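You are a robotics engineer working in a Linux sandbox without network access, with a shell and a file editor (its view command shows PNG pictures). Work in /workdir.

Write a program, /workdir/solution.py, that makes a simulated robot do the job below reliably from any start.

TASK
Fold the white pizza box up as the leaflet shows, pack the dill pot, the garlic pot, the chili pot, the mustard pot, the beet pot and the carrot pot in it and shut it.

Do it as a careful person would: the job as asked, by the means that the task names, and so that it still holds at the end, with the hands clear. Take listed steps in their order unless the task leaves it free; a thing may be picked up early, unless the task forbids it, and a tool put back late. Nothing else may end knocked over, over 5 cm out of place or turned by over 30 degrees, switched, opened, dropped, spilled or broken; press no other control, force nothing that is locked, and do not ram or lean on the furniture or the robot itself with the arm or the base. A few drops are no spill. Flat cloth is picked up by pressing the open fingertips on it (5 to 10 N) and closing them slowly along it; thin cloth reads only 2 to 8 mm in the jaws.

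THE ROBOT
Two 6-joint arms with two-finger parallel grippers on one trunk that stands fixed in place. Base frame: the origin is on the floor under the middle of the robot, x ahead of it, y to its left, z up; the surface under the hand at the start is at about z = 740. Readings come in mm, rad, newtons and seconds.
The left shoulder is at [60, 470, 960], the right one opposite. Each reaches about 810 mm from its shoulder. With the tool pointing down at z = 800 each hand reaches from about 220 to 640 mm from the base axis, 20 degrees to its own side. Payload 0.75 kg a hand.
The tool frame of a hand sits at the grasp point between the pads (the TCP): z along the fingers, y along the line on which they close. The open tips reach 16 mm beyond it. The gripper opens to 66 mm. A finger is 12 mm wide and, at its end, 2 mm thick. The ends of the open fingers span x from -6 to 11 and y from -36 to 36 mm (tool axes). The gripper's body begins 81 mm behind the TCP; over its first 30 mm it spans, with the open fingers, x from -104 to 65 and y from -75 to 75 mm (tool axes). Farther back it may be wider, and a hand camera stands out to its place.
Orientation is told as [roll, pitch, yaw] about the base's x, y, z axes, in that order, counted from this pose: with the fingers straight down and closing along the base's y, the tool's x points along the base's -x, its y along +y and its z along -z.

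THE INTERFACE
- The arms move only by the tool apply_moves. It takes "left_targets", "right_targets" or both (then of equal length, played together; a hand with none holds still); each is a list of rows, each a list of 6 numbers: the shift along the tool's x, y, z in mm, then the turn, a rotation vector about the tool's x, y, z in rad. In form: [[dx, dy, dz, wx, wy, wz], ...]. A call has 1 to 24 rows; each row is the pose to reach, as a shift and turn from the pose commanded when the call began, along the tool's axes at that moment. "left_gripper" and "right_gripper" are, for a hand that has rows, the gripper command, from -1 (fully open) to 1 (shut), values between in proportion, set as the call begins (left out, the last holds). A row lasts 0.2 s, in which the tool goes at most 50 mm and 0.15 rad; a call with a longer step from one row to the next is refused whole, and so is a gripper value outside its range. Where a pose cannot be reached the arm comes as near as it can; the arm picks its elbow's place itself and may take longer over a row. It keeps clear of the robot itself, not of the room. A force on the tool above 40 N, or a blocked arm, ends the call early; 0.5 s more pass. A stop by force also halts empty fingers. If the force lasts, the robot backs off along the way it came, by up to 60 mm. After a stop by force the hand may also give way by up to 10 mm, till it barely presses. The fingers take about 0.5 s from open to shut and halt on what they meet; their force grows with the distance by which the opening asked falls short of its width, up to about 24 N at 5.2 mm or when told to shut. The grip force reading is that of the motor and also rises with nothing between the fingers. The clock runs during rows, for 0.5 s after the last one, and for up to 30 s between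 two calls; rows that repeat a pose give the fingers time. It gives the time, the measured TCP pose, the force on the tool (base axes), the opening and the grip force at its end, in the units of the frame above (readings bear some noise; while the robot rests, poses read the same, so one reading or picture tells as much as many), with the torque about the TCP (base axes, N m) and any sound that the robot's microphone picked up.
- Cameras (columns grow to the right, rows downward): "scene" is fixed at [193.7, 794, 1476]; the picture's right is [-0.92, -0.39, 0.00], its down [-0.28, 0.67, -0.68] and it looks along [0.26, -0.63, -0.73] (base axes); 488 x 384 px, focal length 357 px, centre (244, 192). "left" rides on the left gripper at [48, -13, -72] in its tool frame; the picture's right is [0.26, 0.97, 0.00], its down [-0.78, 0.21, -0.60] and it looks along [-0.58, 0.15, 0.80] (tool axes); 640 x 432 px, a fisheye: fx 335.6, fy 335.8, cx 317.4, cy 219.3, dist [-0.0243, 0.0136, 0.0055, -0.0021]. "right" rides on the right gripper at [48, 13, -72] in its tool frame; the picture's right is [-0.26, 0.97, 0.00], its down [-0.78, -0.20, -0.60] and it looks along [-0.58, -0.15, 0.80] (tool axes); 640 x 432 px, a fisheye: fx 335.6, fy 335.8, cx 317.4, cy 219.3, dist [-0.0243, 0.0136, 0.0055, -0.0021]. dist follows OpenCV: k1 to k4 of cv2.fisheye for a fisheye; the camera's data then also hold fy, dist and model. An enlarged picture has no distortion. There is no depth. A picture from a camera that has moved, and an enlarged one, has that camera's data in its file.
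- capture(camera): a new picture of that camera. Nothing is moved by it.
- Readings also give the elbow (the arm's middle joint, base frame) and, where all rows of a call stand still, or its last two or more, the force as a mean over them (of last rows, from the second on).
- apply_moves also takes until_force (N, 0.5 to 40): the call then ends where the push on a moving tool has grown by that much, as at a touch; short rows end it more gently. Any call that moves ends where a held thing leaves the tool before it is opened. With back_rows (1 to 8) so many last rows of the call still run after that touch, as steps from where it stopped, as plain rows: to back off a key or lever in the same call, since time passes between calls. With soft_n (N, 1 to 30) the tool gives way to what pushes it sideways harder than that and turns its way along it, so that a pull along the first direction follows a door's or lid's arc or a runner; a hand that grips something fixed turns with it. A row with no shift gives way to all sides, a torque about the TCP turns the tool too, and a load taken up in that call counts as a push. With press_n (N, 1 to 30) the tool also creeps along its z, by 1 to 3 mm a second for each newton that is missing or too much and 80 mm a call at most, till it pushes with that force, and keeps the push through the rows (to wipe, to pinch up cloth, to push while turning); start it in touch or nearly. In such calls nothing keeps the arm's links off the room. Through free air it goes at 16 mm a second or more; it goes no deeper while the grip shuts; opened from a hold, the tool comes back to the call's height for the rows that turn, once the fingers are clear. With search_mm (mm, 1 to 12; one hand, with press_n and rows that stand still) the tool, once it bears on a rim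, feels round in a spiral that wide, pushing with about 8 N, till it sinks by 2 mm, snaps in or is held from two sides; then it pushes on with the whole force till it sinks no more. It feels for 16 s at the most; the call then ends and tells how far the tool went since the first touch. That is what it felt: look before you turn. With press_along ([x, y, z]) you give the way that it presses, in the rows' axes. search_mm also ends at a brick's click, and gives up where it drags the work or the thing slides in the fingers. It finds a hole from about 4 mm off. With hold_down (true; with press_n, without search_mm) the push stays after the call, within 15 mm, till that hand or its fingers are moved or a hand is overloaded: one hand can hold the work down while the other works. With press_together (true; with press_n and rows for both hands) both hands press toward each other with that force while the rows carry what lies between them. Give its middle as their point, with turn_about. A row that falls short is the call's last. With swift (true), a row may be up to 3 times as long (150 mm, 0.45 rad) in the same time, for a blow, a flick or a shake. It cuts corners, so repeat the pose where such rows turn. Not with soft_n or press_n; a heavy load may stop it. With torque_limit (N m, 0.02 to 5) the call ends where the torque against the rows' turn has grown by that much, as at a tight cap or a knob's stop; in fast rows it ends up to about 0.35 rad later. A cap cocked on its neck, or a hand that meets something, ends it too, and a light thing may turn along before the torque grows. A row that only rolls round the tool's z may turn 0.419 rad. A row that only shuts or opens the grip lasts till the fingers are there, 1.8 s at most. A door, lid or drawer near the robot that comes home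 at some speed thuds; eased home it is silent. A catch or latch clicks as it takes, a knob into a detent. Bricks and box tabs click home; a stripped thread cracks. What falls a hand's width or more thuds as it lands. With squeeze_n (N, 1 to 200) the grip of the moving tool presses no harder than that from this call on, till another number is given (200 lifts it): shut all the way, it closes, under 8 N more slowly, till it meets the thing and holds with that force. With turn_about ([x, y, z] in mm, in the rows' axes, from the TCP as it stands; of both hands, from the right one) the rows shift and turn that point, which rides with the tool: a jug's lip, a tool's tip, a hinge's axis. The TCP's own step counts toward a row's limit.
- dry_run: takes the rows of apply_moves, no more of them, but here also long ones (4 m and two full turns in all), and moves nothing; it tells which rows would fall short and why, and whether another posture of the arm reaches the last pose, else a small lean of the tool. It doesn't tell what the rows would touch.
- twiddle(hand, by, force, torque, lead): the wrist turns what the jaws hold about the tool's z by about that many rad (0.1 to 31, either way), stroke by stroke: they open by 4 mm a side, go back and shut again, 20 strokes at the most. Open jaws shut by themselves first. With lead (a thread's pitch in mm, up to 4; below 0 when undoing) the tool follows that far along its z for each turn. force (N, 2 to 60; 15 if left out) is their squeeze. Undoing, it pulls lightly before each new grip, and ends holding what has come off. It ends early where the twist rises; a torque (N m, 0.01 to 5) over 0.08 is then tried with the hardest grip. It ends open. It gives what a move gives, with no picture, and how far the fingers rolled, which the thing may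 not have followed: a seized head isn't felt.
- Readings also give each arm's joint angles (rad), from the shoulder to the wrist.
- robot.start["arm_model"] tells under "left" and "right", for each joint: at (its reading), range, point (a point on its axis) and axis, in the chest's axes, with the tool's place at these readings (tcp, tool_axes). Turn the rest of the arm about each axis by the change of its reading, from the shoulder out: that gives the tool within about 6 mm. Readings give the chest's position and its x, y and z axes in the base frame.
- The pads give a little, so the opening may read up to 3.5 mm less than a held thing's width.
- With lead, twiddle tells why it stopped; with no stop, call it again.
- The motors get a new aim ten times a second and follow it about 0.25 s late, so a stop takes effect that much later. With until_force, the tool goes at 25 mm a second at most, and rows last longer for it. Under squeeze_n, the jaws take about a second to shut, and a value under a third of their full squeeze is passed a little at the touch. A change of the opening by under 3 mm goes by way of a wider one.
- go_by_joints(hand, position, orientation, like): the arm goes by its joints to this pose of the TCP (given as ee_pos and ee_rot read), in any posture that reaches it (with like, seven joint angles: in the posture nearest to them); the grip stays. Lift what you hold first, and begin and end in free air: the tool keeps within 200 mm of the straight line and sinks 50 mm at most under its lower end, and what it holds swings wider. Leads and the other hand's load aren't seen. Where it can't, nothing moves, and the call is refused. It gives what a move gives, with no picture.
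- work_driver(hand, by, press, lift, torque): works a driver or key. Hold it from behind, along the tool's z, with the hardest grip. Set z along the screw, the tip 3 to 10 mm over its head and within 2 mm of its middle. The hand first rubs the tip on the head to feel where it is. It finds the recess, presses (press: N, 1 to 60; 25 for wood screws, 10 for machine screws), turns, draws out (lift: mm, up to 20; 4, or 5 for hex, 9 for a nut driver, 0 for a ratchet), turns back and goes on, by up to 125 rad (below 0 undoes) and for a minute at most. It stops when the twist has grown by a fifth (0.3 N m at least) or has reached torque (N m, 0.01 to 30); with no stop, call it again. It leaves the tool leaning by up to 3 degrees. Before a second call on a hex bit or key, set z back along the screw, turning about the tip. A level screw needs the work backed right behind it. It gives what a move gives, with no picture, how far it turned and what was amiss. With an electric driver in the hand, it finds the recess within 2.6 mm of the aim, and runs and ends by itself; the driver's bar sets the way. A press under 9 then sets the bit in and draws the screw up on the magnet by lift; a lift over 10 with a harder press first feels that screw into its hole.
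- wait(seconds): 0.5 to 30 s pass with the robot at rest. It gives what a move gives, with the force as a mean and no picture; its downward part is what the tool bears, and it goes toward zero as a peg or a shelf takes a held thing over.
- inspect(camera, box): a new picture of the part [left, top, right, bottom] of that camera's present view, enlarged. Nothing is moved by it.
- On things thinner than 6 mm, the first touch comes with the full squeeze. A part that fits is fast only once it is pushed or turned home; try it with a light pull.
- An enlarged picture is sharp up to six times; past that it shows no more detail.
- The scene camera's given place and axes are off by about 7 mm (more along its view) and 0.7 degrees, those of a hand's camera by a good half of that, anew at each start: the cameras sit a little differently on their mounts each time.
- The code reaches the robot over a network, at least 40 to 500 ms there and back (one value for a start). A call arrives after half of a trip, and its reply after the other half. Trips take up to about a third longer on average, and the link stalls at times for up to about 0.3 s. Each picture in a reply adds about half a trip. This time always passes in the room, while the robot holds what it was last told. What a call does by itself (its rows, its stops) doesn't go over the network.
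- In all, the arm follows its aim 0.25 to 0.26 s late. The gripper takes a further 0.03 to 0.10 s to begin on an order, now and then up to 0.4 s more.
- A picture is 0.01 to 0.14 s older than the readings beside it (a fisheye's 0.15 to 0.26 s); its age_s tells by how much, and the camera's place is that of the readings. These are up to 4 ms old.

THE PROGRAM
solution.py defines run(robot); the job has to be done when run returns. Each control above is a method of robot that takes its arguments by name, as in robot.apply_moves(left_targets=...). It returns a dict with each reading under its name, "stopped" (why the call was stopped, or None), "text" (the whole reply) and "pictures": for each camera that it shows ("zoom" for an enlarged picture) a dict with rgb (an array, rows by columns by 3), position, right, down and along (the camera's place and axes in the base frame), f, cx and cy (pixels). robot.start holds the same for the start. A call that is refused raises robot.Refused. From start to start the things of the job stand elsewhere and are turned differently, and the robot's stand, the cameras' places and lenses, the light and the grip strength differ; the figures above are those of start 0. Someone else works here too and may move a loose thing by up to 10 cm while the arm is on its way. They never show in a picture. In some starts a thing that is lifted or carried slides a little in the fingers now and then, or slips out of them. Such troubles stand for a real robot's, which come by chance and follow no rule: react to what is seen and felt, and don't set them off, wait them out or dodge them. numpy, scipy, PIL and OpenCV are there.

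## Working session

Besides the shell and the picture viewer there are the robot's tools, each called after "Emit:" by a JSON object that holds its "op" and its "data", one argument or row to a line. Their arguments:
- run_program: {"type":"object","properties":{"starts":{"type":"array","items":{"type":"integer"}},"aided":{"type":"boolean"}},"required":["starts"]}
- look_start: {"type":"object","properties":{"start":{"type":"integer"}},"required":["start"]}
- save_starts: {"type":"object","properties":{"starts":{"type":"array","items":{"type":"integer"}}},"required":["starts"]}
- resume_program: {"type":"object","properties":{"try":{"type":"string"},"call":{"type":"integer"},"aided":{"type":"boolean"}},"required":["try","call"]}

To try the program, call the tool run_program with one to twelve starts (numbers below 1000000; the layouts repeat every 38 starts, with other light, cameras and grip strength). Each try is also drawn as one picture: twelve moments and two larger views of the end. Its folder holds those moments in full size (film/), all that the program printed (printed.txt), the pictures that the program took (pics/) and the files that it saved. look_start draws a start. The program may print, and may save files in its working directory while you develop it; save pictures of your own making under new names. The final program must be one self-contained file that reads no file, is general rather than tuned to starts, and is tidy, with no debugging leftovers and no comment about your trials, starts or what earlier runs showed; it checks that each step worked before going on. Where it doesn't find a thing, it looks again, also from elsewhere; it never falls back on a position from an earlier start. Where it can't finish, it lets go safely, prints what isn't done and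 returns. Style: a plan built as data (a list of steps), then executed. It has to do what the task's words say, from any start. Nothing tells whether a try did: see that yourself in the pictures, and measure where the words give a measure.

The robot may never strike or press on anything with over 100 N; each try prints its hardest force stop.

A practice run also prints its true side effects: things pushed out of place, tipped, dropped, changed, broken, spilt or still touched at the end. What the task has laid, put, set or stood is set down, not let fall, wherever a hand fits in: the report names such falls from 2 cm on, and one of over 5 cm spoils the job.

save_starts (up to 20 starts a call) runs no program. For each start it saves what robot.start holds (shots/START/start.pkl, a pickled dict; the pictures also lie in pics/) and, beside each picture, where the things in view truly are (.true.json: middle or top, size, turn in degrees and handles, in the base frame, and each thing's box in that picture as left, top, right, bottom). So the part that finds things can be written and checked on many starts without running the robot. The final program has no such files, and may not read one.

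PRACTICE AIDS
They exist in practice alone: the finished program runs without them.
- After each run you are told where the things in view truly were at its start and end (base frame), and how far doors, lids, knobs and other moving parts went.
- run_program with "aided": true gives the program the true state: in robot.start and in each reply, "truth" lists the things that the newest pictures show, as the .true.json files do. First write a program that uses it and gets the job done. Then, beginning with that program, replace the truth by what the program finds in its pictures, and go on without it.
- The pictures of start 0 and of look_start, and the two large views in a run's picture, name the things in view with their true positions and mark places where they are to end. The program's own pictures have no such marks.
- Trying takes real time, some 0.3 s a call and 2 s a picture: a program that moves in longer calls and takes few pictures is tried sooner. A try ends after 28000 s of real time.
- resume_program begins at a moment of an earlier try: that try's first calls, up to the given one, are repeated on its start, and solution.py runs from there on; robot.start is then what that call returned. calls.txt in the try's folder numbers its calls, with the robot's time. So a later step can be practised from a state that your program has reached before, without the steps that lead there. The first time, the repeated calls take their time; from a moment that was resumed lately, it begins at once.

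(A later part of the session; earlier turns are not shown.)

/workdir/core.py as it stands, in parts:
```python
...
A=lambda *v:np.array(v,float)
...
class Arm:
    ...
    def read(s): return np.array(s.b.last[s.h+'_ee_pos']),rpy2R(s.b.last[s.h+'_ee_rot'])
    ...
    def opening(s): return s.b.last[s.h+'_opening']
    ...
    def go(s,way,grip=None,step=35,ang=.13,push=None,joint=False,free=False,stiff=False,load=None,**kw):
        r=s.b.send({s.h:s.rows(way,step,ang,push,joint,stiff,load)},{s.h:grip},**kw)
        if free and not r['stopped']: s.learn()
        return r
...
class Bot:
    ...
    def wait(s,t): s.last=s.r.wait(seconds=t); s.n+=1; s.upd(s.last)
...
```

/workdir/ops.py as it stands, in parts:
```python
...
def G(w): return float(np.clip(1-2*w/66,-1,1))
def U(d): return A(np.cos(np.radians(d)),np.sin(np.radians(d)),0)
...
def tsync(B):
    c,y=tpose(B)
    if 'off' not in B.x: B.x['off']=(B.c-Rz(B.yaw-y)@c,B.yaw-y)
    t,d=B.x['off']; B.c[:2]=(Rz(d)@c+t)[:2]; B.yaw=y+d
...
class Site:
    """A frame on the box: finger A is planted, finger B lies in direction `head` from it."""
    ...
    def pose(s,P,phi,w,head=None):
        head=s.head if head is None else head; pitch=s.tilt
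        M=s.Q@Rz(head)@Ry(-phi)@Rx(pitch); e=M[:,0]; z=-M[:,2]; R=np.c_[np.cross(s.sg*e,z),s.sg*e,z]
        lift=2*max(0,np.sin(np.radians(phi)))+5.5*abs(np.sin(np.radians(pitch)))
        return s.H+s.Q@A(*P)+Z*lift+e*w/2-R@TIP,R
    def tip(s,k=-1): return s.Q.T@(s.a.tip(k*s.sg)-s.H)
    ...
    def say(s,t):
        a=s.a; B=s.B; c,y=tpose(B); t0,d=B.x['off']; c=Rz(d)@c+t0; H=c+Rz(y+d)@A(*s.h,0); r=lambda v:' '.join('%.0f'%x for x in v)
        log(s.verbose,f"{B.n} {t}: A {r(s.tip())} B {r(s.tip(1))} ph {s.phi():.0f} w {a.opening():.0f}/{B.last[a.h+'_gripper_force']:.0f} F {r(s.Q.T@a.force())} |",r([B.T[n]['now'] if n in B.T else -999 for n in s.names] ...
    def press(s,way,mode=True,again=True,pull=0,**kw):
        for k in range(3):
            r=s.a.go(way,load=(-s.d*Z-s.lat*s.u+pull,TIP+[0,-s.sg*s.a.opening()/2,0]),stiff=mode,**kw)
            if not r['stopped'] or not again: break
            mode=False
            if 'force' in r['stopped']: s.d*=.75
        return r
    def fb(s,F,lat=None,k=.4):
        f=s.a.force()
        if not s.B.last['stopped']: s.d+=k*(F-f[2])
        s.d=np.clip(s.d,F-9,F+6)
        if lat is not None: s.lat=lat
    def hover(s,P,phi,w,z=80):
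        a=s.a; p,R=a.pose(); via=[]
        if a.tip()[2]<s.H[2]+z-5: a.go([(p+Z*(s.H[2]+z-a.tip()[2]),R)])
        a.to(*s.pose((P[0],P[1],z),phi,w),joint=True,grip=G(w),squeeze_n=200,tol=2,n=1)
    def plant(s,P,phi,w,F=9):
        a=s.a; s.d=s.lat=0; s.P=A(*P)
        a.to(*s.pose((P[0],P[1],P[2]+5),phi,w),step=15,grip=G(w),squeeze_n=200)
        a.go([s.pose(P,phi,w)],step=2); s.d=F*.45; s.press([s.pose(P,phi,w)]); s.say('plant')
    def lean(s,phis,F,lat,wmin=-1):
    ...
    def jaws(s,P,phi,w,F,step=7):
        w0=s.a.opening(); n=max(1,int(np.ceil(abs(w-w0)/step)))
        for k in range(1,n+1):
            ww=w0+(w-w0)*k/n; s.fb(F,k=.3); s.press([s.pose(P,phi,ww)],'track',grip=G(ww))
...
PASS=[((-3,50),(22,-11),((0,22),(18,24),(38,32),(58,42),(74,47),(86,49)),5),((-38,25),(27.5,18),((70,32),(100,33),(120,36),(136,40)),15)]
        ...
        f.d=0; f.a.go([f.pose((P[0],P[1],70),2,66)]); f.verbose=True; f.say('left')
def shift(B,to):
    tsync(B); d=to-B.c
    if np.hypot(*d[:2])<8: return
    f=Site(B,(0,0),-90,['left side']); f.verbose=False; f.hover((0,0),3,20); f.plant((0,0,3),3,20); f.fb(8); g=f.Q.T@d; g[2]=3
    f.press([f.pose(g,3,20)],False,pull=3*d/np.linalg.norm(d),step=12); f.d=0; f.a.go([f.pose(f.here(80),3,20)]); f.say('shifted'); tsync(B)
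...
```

Emit:
{"op": "resume_program", "data": {
  "try": "014_start15",
  "call": 24,
  "aided": true
}}

```text
start 15: the program ran to its end; ended at 1007 s after 630 calls; force stops 48, the hardest at 64 N; side effects: none; picture: runs/043_start15/film.png
truly, at the start (base frame, mm): white pizza box middle [395.0, 236.0, 741.0], turned -11.0 degrees; dill pot middle [514.0, -20.0, 752.0], turned -24.0 degrees; white pizza box inside top [396.0, 237.0, 743.0], turned -11.0 degrees; garlic pot middle [583.0, -192.0, 752.0], turned -119.0 degrees; chili pot middle [393.0, -92.0, 752.0], turned 168.0 degrees; mustard pot middle [468.0, -202.0, 752.0], turned -83.0 degrees; beet pot middle [368.0, -21.0, 752.0], turned 66.0 degrees; carrot pot middle [496.0, -120.0, 752.0], turned 120.0 degrees; white pizza box front wall middle [374.0, 122.0, 741.0], turned to -0.0 degrees (shut 90.0, open 0.0); white pizza box wall top middle [369.0, 95.0, 741.0], turned to -0.0 degrees (shut 90.0, open 0.0); white pizza box left side middle [286.0, 256.0, 741.0], turned to 0.0 degrees (shut 90.0, open 0.0); white pizza box left front ear middle [265.0, 140.0, 741.0], turned to -0.0 degrees (shut 90.0, open 0.0); white pizza box inner wall middle [364.0, 68.0, 741.0], turned to 0.0 degrees (shut 90.0, open 0.0); white pizza box right side middle [504.0, 215.0, 741.0], turned to 0.0 degrees (shut 90.0, open 0.0); white pizza box right front ear middle [482.0, 100.0, 741.0], turned to -0.0 degrees (shut 90.0, open 0.0); white pizza box back wall middle [416.0, 349.0, 741.0], turned to -0.0 degrees (shut 90.0, open 0.0)
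truly, at the end (base frame, mm): white pizza box middle [425.0, 248.0, 741.0], turned -31.0 degrees; dill pot middle [514.0, -20.0, 752.0], turned -24.0 degrees; white pizza box inside top [425.0, 250.0, 743.0], turned -31.0 degrees; garlic pot middle [583.0, -192.0, 752.0], turned -119.0 degrees; chili pot middle [393.0, -92.0, 752.0], turned 168.0 degrees; mustard pot middle [468.0, -202.0, 752.0], turned -83.0 degrees; beet pot middle [368.0, -21.0, 752.0], turned 66.0 degrees; carrot pot middle [496.0, -120.0, 752.0], turned 120.0 degrees; white pizza box inner wall middle [366.0, 149.0, 802.0], turned to 70.4 degrees (shut 90.0, open 0.0); white pizza box left front ear middle [320.0, 199.0, 772.0], turned to 74.6 degrees (shut 90.0, open 0.0); white pizza box wall top middle [360.0, 140.0, 780.0], turned to 6.1 degrees (shut 90.0, open 0.0); white pizza box front wall middle [370.0, 155.0, 759.0], turned to 47.6 degrees (shut 90.0, open 0.0); white pizza box left side middle [345.0, 295.0, 765.0], turned to 75.8 degrees (shut 90.0, open 0.0); white pizza box right front ear middle [462.0, 101.0, 767.0], turned to 48.2 degrees (shut 90.0, open 0.0); white pizza box left back ear middle [415.0, 362.0, 771.0], turned to 79.8 degrees (shut 90.0, open 0.0); white pizza box right side middle [520.0, 192.0, 745.0], turned to 8.4 degrees (shut 90.0, open 0.0)
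truly, parts that move: white pizza box front wall turns from 90 (shut) to 0 (open) degrees: -0 at the start, -7 to 90.9 on the way, 47.6 at the end; white pizza box wall top turns from 90 (shut) to 0 (open) degrees: -0 at the start, -1.1 to 17.7 on the way, 6.1 at the end; white pizza box left side turns from 90 (shut) to 0 (open) degrees: 0 at the start, 0 to 139.9 on the way, 75.8 at the end; white pizza box left front ear turns from 90 (shut) to 0 (open) degrees: -0 at the start, -11.3 to 107.7 on the way, 74.6 at the end; white pizza box inner wall turns from 90 (shut) to 0 (open) degrees: 0 at the start, -0.1 to 142.7 on the way, 70.4 at the end; white pizza box right side turns from 90 (shut) to 0 (open) degrees: 0 at the start, 0 to 133.5 on the way, 8.4 at the end; white pizza box right front ear turns from 90 (shut) to 0 (open) degrees: -0 at the start, -1.1 to 90.4 on the way, 48.2 at the end; white pizza box back wall turns from 90 (shut) to 0 (open) degrees: -0 at the start, -0.3 to 2.5 on the way, 0 at the end
 force on the tool passed its limit at 54 N ; 
   TXT 366 stopped in row 3 (left hand): the force on the tool passed its limit at 59 N ; 
   TXT 367 stopped in row 2 (left hand): the force on the tool passed its limit at 57 N ; 
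   TXT 368 stopped in row 3 (left hand): the force on the tool passed its limit at 56 N ; 
   TXT 369 stopped in row 3 (left hand): the force on the tool passed its limit at 57 N ; 
   TXT 370 stopped in row 3 (left hand): the force on the tool passed its limit at 49 N ; 
   TXT 371 stopped in row 3 (left hand): the force on the tool passed its limit at 54 N ; 
   TXT 372 stopped in row 3 (left hand): the force on the tool passed its limit at 48 N ; 
   TXT 373 stopped in row 2 (left hand): the force on the tool passed its limit at 50 N ; 
   TXT 374 stopped in row 3 (left hand): the force on the tool passed its limit at 58 N ; 
   TXT 375 stopped in row 3 (left hand): the force on the tool passed its limit at 58 N ; 
   TXT 376 stopped in row 3 (left hand): the force on the tool passed its limit at 64 N ; 
   TXT 377 stopped in row 2 (left hand): the force on the tool passed its limit at 59 N ; 
   TXT 378 stopped in row 2 (left hand): the force on the tool passed its limit at 55 N ; 
   TXT 379 stopped in row 2 (left hand): the force on the tool passed its limit at 64 N ; 
   TXT 380 stopped in row 3 (left hand): the force on the tool passed its limit at 48 N ; 
   TXT 381 stopped in row 3 (left hand): the force on the tool passed its limit at 51 N ; 
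   TXT 382 stopped in row 3 (left hand): the force on the tool passed its limit at 52 N ; 
   TXT 384 stopped in row 3 (left hand): the force on the tool passed its limit at 50 N ; 
   TXT 385 stopped in row 2 (left hand): the force on the tool passed its limit at 44 N ; 
   TXT 386 stopped in row 2 (left hand): the force on the tool passed its limit at 46 N ; 
389 left: A -41 27 72 B 25 20 74 ph 2 w 66/0 F -0 -0 -2 | 47 84 | -16 16 7 
426 left: A -3 50 69 B 21 -11 71 ph 2 w 66/0 F -0 -0 -2 | -0 23 | 2 25 5 
449 left: A -38 24 70 B 27 17 72 ph 2 w 66/0 F -0 -1 -2 | -0 23 | -3 -1 -1 
482 left: A -4 -50 71 B 21 10 73 ph 2 w 66/0 F -1 0 -1 | 46 84 | -7 0 1 
501 left: A -39 -27 72 B 27 -19 74 ph 2 w 66/0 F -0 -1 -2 | 81 80 | -8 3 1 
box [409.0, 222.0, 741.0] -27.0 0 ls=80 rs=24 lbe=81 lfe=46 rfe=17 rlw=1
593 left: A -38 1 81 B 28 1 90 ph 8 w 66/0 F 0 -0 -2 | 7 85 | -3 -4 -0 
box [425.0, 248.0, 741.0] -31.0 0 ls=76 rs=8 fw=48 wt=6 lbe=80 lfe=75 rfe=48 iw=70 rlw=1
saved front at call 654
```

```bash
cd /workdir; sed -n '/site right side/,/^389/p' runs/043_start15/log.txt | cut -c1-110 | grep -v "shifted\|site left side";  sed -n '/site left back/,/^501/p' runs/043_start15/log.txt | cut -c1-110
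```

```text
site right side left 1 10 1.65
154 plant: A -10 -1 3 B 56 -1 1 ph -2 w 66/0 F -3 0 5 | 0 | 0 0 0 
157 squeeze: A -10 -0 3 B 44 -0 1 ph -3 w 54/13 F 9 -2 18 | 0 | -4 0 0 
160 lean: A -16 1 5 B 24 1 22 ph 24 w 44/5 F 4 -1 15 | 21 | -19 2 1 
164 released: A -7 0 59 B 59 -0 59 ph -0 w 66/0 F -3 1 0 | 7 | -18 -1 1 
171 plant: A -14 1 3 B 52 2 0 ph -3 w 65/0 F -4 0 13 | 7 | -0 0 0 
175 squeeze: A -7 2 4 B 41 2 1 ph -3 w 48/14 F 7 -1 19 | 7 | -6 1 0 
180 lean: A -25 3 5 B 6 3 35 ph 44 w 44/14 F 6 -0 26 | 54 | -26 3 2 
185 released: A 10 -1 61 B 76 -1 61 ph 0 w 66/0 F -4 2 0 | 26 | -0 -1 3 
192 plant: A -11 -1 4 B 50 -1 1 ph -2 w 60/0 F -1 0 4 | 26 | 0 0 0 
195 squeeze: A -5 -1 4 B 35 -1 2 ph -2 w 40/9 F 8 -0 16 | 28 | -5 0 1 
200 lean: A -17 -1 5 B 9 -0 30 ph 44 w 36/12 F 7 -2 27 | 77 | -16 2 3 
206 released: A 8 3 60 B 74 3 60 ph 0 w 66/0 F -5 2 1 | 44 | 2 4 4 
213 plant: A -9 1 3 B 40 1 2 ph -1 w 49/0 F 3 -2 18 | 44 | 0 0 0 
215 start: A -7 1 4 B 28 1 4 ph 1 w 36/0 F 5 -1 14 | 54 | 1 0 0 
220 clamp: A -8 4 4 B -4 4 5 ph 8 w 4/6 F 9 -4 14 | 94 | -6 3 1 
223 lean: A -11 3 4 B -9 3 5 ph 42 w 2/30 F 3 -1 21 | 126 | -9 4 1 
227 open: A -16 1 4 B 35 0 6 ph 3 w 51/3 F -8 4 15 | 74 | -12 1 -1 
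235 plant: A -38 -0 4 B 28 -0 5 ph 1 w 66/0 F -3 2 13 | 74 | 0 0 0 
238 leant: A -40 0 4 B 4 2 28 ph 28 w 50/0 F 6 -3 14 | 97 | -1 2 0 
242 over: A -40 2 4 B -16 2 17 ph 28 w 27/1 F 8 -4 15 | 133 | -3 2 0 
248 opened: A -45 3 4 B 21 2 12 ph 7 w 66/0 F -7 4 21 | 79 | -9 3 -0 
249 left: A -40 -0 81 B 26 -0 90 ph 8 w 66/0 F -0 -1 -2 | 79 | -9 3 -0 
258 plant: A -0 0 3 B 19 0 4 ph 3 w 20/0 F 0 0 6 | 82 | 0 0 0 
site right front ear left 1 0 2.49
265 plant: A -3 -50 3 B 22 11 5 ph 2 w 66/0 F 0 3 19 | -1 64 | -3 -22 -4 
267 ear: A -2 -49 3 B 22 2 5 ph 2 w 57/0 F 5 5 12 | -0 65 | -3 -22 -4 
269 ear: A -3 -49 3 B 23 -6 5 ph 2 w 50/0 F 4 5 14 | 6 72 | -3 -21 -4 
271 ear: A -2 -48 3 B 27 -17 5 ph 3 w 42/0 F 5 7 15 | 17 80 | -3 -21 -4 
273 ear: A -1 -49 3 B 25 -34 5 ph 4 w 30/0 F 6 7 17 | 38 86 | -3 -22 -5 
275 ear: A -1 -50 3 B 16 -45 4 ph 5 w 17/0 F 5 6 18 | 59 85 | -2 -22 -5 
277 ear: A -1 -52 3 B 6 -51 4 ph 4 w 7/0 F 4 6 20 | 73 85 | -3 -23 -6 
282 left: A -5 -49 67 B 19 12 69 ph 2 w 66/0 F 1 1 -2 | 41 79 | -6 -22 -4 
site right front ear left -1 0 3.03
291 plant: A -26 -4 39 B 39 5 45 ph 5 w 66/1 F 0 2 38 | 4 78 | -0 -0 -0 3
297 ear: A -19 -8 42 B 32 -10 46 ph 5 w 50/0 F -0 1 3 | 11 90 | -6 1 -3 2
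299 ear: A -11 -12 41 B 25 -19 45 ph 6 w 37/6 F 7 2 39 | 11 100 | -6 5 -11 
303 ear: A -6 -16 41 B 16 -24 44 ph 6 w 24/5 F 6 -1 37 | 14 103 | -11 7 -10 
305 ear: A -37 -31 3 B -27 -35 3 ph 5 w 11/0 F 0 -1 17 | 16 79 | -11 7 -10 
310 left: A -39 -26 68 B 26 -18 70 ph 2 w 66/0 F 1 -0 -2 | 16 75 | -16 11 -10 
319 plant: A -0 0 3 B 20 0 4 ph 3 w 20/0 F -1 -7 13 | 83 | 0 1 0 
site left front ear left -1 0 4.03
327 plant: A -4 50 3 B 21 -11 5 ph 1 w 66/0 F -0 -2 23 | 1 83 | 0 0 0 
329 ear: A -4 49 4 B 21 -3 5 ph 2 w 58/0 F -3 -5 24 | 12 85 | 0 -0 0 
331 ear: A -3 48 3 B 23 4 5 ph 2 w 51/0 F -2 -6 24 | 20 89 | 1 -1 -0 
333 ear: A -2 48 3 B 26 16 5 ph 2 w 43/0 F -2 -6 21 | 38 90 | 1 -1 -0 
335 ear: A 0 48 4 B 27 32 5 ph 3 w 31/0 F -2 -5 22 | 58 90 | 3 -2 0 
337 ear: A 2 47 3 B 19 42 4 ph 4 w 18/0 F 3 -0 22 | 73 88 | 4 -2 -0 
339 ear: A 2 46 3 B 9 45 4 ph 4 w 8/0 F 6 3 10 | 85 87 | 3 -3 -0 
348 left: A -16 37 51 B 26 -12 55 ph 3 w 66/0 F 1 -0 1 | 47 83 | -31 -11 -23 9
site left front ear left -1 0 3.35
358 plant: A -35 38 45 B 29 27 47 ph 1 w 65/0 F -1 -2 9 | 43 93 | 5 3 0 
364 ear: A -23 39 45 B 27 37 47 ph 2 w 50/0 F -0 -3 8 | 43 93 | 3 12 3 
370 ear: A -11 45 44 B 24 50 46 ph 4 w 35/0 F -1 -3 8 | 43 93 | 1 23 6 
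376 ear: A -6 46 44 B 21 52 47 ph 7 w 28/0 F -0 -0 2 | 44 93 | -1 25 7 
382 ear: A -2 51 44 B 14 56 47 ph 8 w 17/0 F -1 -2 7 | 45 93 | -6 27 8 
389 left: A -41 27 72 B 25 20 74 ph 2 w 66/0 F -0 -0 -2 | 47 84 | -16 16 7 
site left back ear left 1 0 3.44
465 plant: A -3 -50 2 B 22 11 4 ph 1 w 66/0 F 1 -2 15 | 1 81 | -1 -1 0 
467 ear: A -2 -49 2 B 23 3 4 ph 1 w 58/0 F 0 5 21 | 11 84 | -0 -0 0 
469 ear: A -1 -48 2 B 24 -4 4 ph 2 w 51/0 F 1 6 22 | 20 88 | 0 0 0 
471 ear: A 0 -47 2 B 29 -16 4 ph 2 w 42/0 F 0 5 20 | 35 90 | 1 1 0 
473 ear: A 2 -46 2 B 28 -31 4 ph 3 w 30/0 F 2 5 19 | 55 89 | 2 2 0 
475 ear: A 5 -46 2 B 22 -41 4 ph 5 w 17/0 F 2 6 20 | 71 88 | 4 2 0 
477 ear: A 5 -46 3 B 13 -45 4 ph 5 w 8/0 F 4 -1 9 | 81 87 | 3 2 -0 
482 left: A -4 -50 71 B 21 10 73 ph 2 w 66/0 F -1 0 -1 | 46 84 | -7 0 1 
site left back ear left 1 0 3.08
488 plant: A -38 -26 3 B 27 -19 4 ph 1 w 66/0 F 0 -1 16 | 50 85 | -4 0 0 
490 ear: A -36 -26 3 B 15 -31 4 ph 2 w 50/0 F 1 -2 28 | 75 82 | -1 -0 0 
492 ear: A -34 -26 3 B -1 -33 5 ph 3 w 34/0 F 1 -5 8 | 96 81 | -1 0 1 
494 ear: A -33 -26 3 B -12 -32 5 ph 4 w 22/0 F 3 -6 10 | 117 80 | 2 0 1 
496 ear: A -31 -26 3 B -22 -29 4 ph 5 w 10/0 F 4 -5 14 | 136 80 | 3 1 1 
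501 left: A -39 -27 72 B 27 -19 74 ph 2 w 66/0 F -0 -1 -2 | 81 80 | -8 3 1 
```

```bash
cd /workdir; grep TXT runs/043_start15/printed.txt | cut -c1-110 | head -24; sed -n '/^34[0-9]/p' runs/043_start15/calls.txt | cut -c1-200
```

```text
   TXT 130 stopped in row 1 (left hand): the force on the tool passed its limit at 40 N ; 
   TXT 174 stopped in row 3 (left hand): the force on the tool passed its limit at 40 N ; 
   TXT 287 stopped in row 1 (left hand): the force on the tool passed its limit at 42 N ; 
   TXT 289 stopped in row 1 (left hand): the force on the tool passed its limit at 40 N ; 
   TXT 290 stopped in row 3 (left hand): the force on the tool passed its limit at 40 N ; 
   TXT 292 stopped in row 3 (left hand): the force on the tool passed its limit at 42 N ; 
   TXT 293 stopped in row 4 (left hand): the force on the tool passed its limit at 46 N ; 
   TXT 294 stopped in row 3 (left hand): the force on the tool passed its limit at 46 N ; 
   TXT 295 stopped in row 3 (left hand): the force on the tool passed its limit at 41 N ; 
   TXT 296 stopped in row 4 (left hand): the force on the tool passed its limit at 42 N ; 
   TXT 297 stopped in row 3 (left hand): the force on the tool passed its limit at 42 N ; 
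   TXT 300 stopped in row 2 (left hand): the force on the tool passed its limit at 42 N ; 
   TXT 301 stopped in row 3 (left hand): the force on the tool passed its limit at 44 N ; 
   TXT 302 stopped in row 2 (left hand): the force on the tool passed its limit at 48 N ; 
   TXT 342 stopped in row 5 (left hand): the arm was blocked (hand on something outside); 
   TXT 343 stopped in row 3 (left hand): the arm was blocked (hand on something outside); 
   TXT 344 stopped in row 3 (left hand): the arm was blocked (hand on something outside); 
   TXT 345 stopped in row 3 (left hand): the arm was blocked (hand on something outside); 
   TXT 346 stopped in row 4 (left hand): the arm was blocked (hand on something outside); 
   TXT 347 stopped in row 4 (left hand): the arm was blocked (hand on something outside); 
   TXT 348 stopped in row 4 (left hand): the arm was blocked (hand on something outside); 
   TXT 352 stopped in row 5 (left hand): the force on the tool passed its limit at 48 N ; 
   TXT 353 stopped in row 1 (left hand): the force on the tool passed its limit at 50 N ; 
   TXT 354 stopped in row 1 (left hand): the force on the tool passed its limit at 52 N ; 
340 518.6 s wait
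341 519.8 s apply_moves
342 521.7 s apply_moves
343 523.1 s apply_moves
344 524.5 s apply_moves
345 525.9 s apply_moves
346 527.3 s apply_moves
347 528.8 s apply_moves
348 530.4 s apply_moves
349 531.3 s apply_moves
```

```bash
cd /workdir; python - <<'E'
s=open('ops.py').read()
a=s.index('PASS=['); b=s.index('def shift(')
s=s[:a]+'''PASS=[(36,(7,48),(24,-15.8),((0,22),(18,25),(38,36),(58,45),(75,48)),0,8),(66,(-23,23),(40,5),((55,26),(80,26),(105,29),(127,32)),-28,8),(78,(-41,27),(25,25),((90,32),(112,35),(128,38),(139,41)),-8,15)]
def ear(B,m,n,v=True):
    """m: +1 right, n: +1 back. Site x = along the unfolded ear, y = +-inward"""
    nm=('right' if m>0 else 'left'); k=m*n; names=[nm+(' back ear' if n>0 else ' front ear'),nm+' side']
    for attempt in range(5):
        todo=[p for p in PASS if B.T[names[0]]['now']<p[0]]
        if not todo: return
        _,a,b,path,back,hold=todo[0]
        tsync(B); P=A(a[0],k*a[1],3); pts=[A(*b,0)]+[r*U(e)+1.5*U(e-90) for e,r in path]; d=[p-A(*a,0) for p in pts]
        steps=[(k*np.degrees(np.arctan2(p[1],p[0])),min(66,np.linalg.norm(p))) for p in d]; ph=lambda w:np.degrees(1.8/max(w,20))
        f=Site(B,(m*86.5,n*88.2),90*n,names,[(P,2,w,h) for h,w in steps]); f.verbose=v
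        f.head=steps[0][0]; o=P+7*U(f.head); f.hover(o,1.5,66); f.a.go([f.pose(o+Z*12,1.5,66)],step=15); f.plant(P,1.5,66,F=25); f.d=17
        for f.head,w in steps[1:]:
            f.press([f.pose(P,ph(w),f.a.opening())],'track',ang=.08); f.fb(19)
            f.press([f.pose(P,ph(w),w)]*2,'track',grip=G(w)); f.say('ear')
        B.wait(hold); f.jaws(P,5,26,14,20); f.head+=k*back; f.press([f.pose(P,4,26)],'track'); f.jaws(P,3,56,9,15)
        f.d=0; f.a.go([f.pose((P[0],P[1],80),3,56)]); f.verbose=True; f.say('left')
'''+s[b:]
s=s.replace("""        a.go([s.pose(P,phi,w)],step=2);""","""        if s.tip()[2]>P[2]+12: s.say('high'); raise RuntimeError('plant')
        a.go([s.pose(P,phi,w)],step=2);""")
open('ops.py','w').write(s)
E
```

```text
(no output)
```

Emit:
{"op": "resume_program", "data": {
  "try": "014_start15",
  "call": 24,
  "aided": true
}}

```text
start 15: the program ran to its end; ended at 1090 s after 675 calls; force stops 4, the hardest at 40 N; side effects: none; picture: runs/044_start15/film.png
truly, at the start (base frame, mm): white pizza box middle [395.0, 236.0, 741.0], turned -11.0 degrees; dill pot middle [514.0, -20.0, 752.0], turned -24.0 degrees; white pizza box inside top [396.0, 237.0, 743.0], turned -11.0 degrees; garlic pot middle [583.0, -192.0, 752.0], turned -119.0 degrees; chili pot middle [393.0, -92.0, 752.0], turned 168.0 degrees; mustard pot middle [468.0, -202.0, 752.0], turned -83.0 degrees; beet pot middle [368.0, -21.0, 752.0], turned 66.0 degrees; carrot pot middle [496.0, -120.0, 752.0], turned 120.0 degrees; white pizza box front wall middle [374.0, 122.0, 741.0], turned to -0.0 degrees (shut 90.0, open 0.0); white pizza box wall top middle [369.0, 95.0, 741.0], turned to -0.0 degrees (shut 90.0, open 0.0); white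 pizza box left side middle [286.0, 256.0, 741.0], turned to 0.0 degrees (shut 90.0, open 0.0); white pizza box left front ear middle [265.0, 140.0, 741.0], turned to -0.0 degrees (shut 90.0, open 0.0); white pizza box inner wall middle [364.0, 68.0, 741.0], turned to 0.0 degrees (shut 90.0, open 0.0); white pizza box right side middle [504.0, 215.0, 741.0], turned to 0.0 degrees (shut 90.0, open 0.0); white pizza box right front ear middle [482.0, 100.0, 741.0], turned to -0.0 degrees (shut 90.0, open 0.0); white pizza box back wall middle [416.0, 349.0, 741.0], turned to -0.0 degrees (shut 90.0, open 0.0)
truly, at the end (base frame, mm): white pizza box middle [418.0, 247.0, 742.0], turned -5.0 degrees; dill pot middle [514.0, -20.0, 752.0], turned -24.0 degrees; white pizza box inside top [418.0, 249.0, 743.0], turned -5.0 degrees; garlic pot middle [583.0, -192.0, 752.0], turned -119.0 degrees; chili pot middle [393.0, -92.0, 752.0], turned 168.0 degrees; mustard pot middle [468.0, -202.0, 752.0], turned -83.0 degrees; beet pot middle [368.0, -21.0, 752.0], turned 66.0 degrees; carrot pot middle [496.0, -120.0, 752.0], turned 120.0 degrees; white pizza box inner wall middle [408.0, 137.0, 804.0], turned to 75.3 degrees (shut 90.0, open 0.0); white pizza box left front ear middle [346.0, 160.0, 772.0], turned to 79.5 degrees (shut 90.0, open 0.0); white pizza box wall top middle [407.0, 124.0, 782.0], turned to 0.1 degrees (shut 90.0, open 0.0); white pizza box front wall middle [408.0, 141.0, 761.0], turned to 52.1 degrees (shut 90.0, open 0.0); white pizza box left side middle [326.0, 256.0, 765.0], turned to 76.3 degrees (shut 90.0, open 0.0); white pizza box right front ear middle [475.0, 149.0, 773.0], turned to 81.9 degrees (shut 90.0, open 0.0); white pizza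 box left back ear middle [360.0, 344.0, 771.0], turned to 82.9 degrees (shut 90.0, open 0.0); white pizza box right side middle [511.0, 239.0, 765.0], turned to 73.3 degrees (shut 90.0, open 0.0)
truly, parts that move: white pizza box front wall turns from 90 (shut) to 0 (open) degrees: -0 at the start, -0.3 to 91.7 on the way, 52.1 at the end; white pizza box wall top turns from 90 (shut) to 0 (open) degrees: -0 at the start, -0.6 to 12.9 on the way, 0.1 at the end; white pizza box left side turns from 90 (shut) to 0 (open) degrees: 0 at the start, 0 to 138.2 on the way, 76.3 at the end; white pizza box left front ear turns from 90 (shut) to 0 (open) degrees: -0 at the start, -7.5 to 134.4 on the way, 79.5 at the end; white pizza box inner wall turns from 90 (shut) to 0 (open) degrees: 0 at the start, -0.3 to 142.8 on the way, 75.3 at the end; white pizza box right side turns from 90 (shut) to 0 (open) degrees: 0 at the start, 0 to 130.9 on the way, 73.3 at the end; white pizza box right front ear turns from 90 (shut) to 0 (open) degrees: -0 at the start, -0 to 137.6 on the way, 81.9 at the end; white pizza box back wall turns from 90 (shut) to 0 (open) degrees: -0 at the start, -0.4 to 0.4 on the way, 0 at the end
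   TXT 83 stopped in row 1 (left hand): the force on the tool passed its limit at 40 N ; 
   TXT 157 stopped in row 1 (left hand): the force on the tool passed its limit at 40 N ; 
   TXT 159 stopped in row 1 (left hand): the force on the tool passed its limit at 40 N ; 
164 left: A -39 -3 79 B 26 -2 88 ph 8 w 66/0 F -0 0 -1 | 82 | -24 -1 2 
271 left: A -41 -0 80 B 25 -0 89 ph 8 w 66/0 F 1 -1 -1 | 78 | -11 3 -0 
303 left: A 6 -47 79 B 60 -31 82 ph 3 w 56/0 F 1 0 -1 | 44 78 | -5 -1 -1 
327 left: A -25 -23 78 B 31 -30 80 ph 3 w 56/0 F 0 1 -2 | 71 73 | -3 -3 -0 
347 left: A -43 -26 80 B 14 -23 83 ph 3 w 57/0 F 1 1 -1 | 82 72 | -3 -2 2 
384 left: A 5 50 81 B 59 35 83 ph 3 w 55/0 F 1 0 -1 | 41 82 | -12 -5 -1 
   TXT 392 stopped in row 2 (left hand): the force on the tool passed its limit at 40 N ; 
406 left: A -23 24 81 B 32 31 84 ph 3 w 56/0 F -0 -1 -1 | 73 79 | -4 -3 -0 
429 left: A -40 28 82 B 16 26 85 ph 3 w 56/0 F 1 -0 -1 | 80 78 | -8 -5 -2 
463 left: A 6 48 79 B 59 32 82 ph 3 w 56/0 F -0 0 -2 | 47 78 | -3 -0 0 
488 left: A -24 24 80 B 31 30 83 ph 3 w 56/0 F -0 -1 -1 | 75 73 | -3 -1 0 
507 left: A -43 27 80 B 13 24 83 ph 3 w 56/0 F -1 -1 -2 | 84 72 | -6 1 -2 
534 left: A 5 -48 81 B 58 -32 83 ph 2 w 55/0 F -0 -0 -2 | 36 82 | -13 -1 1 
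560 left: A -25 -24 81 B 30 -31 83 ph 3 w 56/0 F -0 1 -3 | 70 77 | -10 6 1 
581 left: A -42 -28 81 B 14 -25 84 ph 3 w 56/0 F 0 -1 -1 | 84 76 | -4 2 1 
box [404.0, 210.0, 742.0] -3.0 0 ls=76 rs=72 lbe=84 lfe=78 rbe=83 rfe=80
657 left: A -38 -1 80 B 27 -0 89 ph 8 w 65/0 F -0 1 -2 | 2 85 | -4 -5 -1 
box [418.0, 247.0, 742.0] -5.0 0 ls=76 rs=73 fw=52 lbe=83 lfe=80 rbe=83 rfe=82 iw=75
saved front at call 699
```

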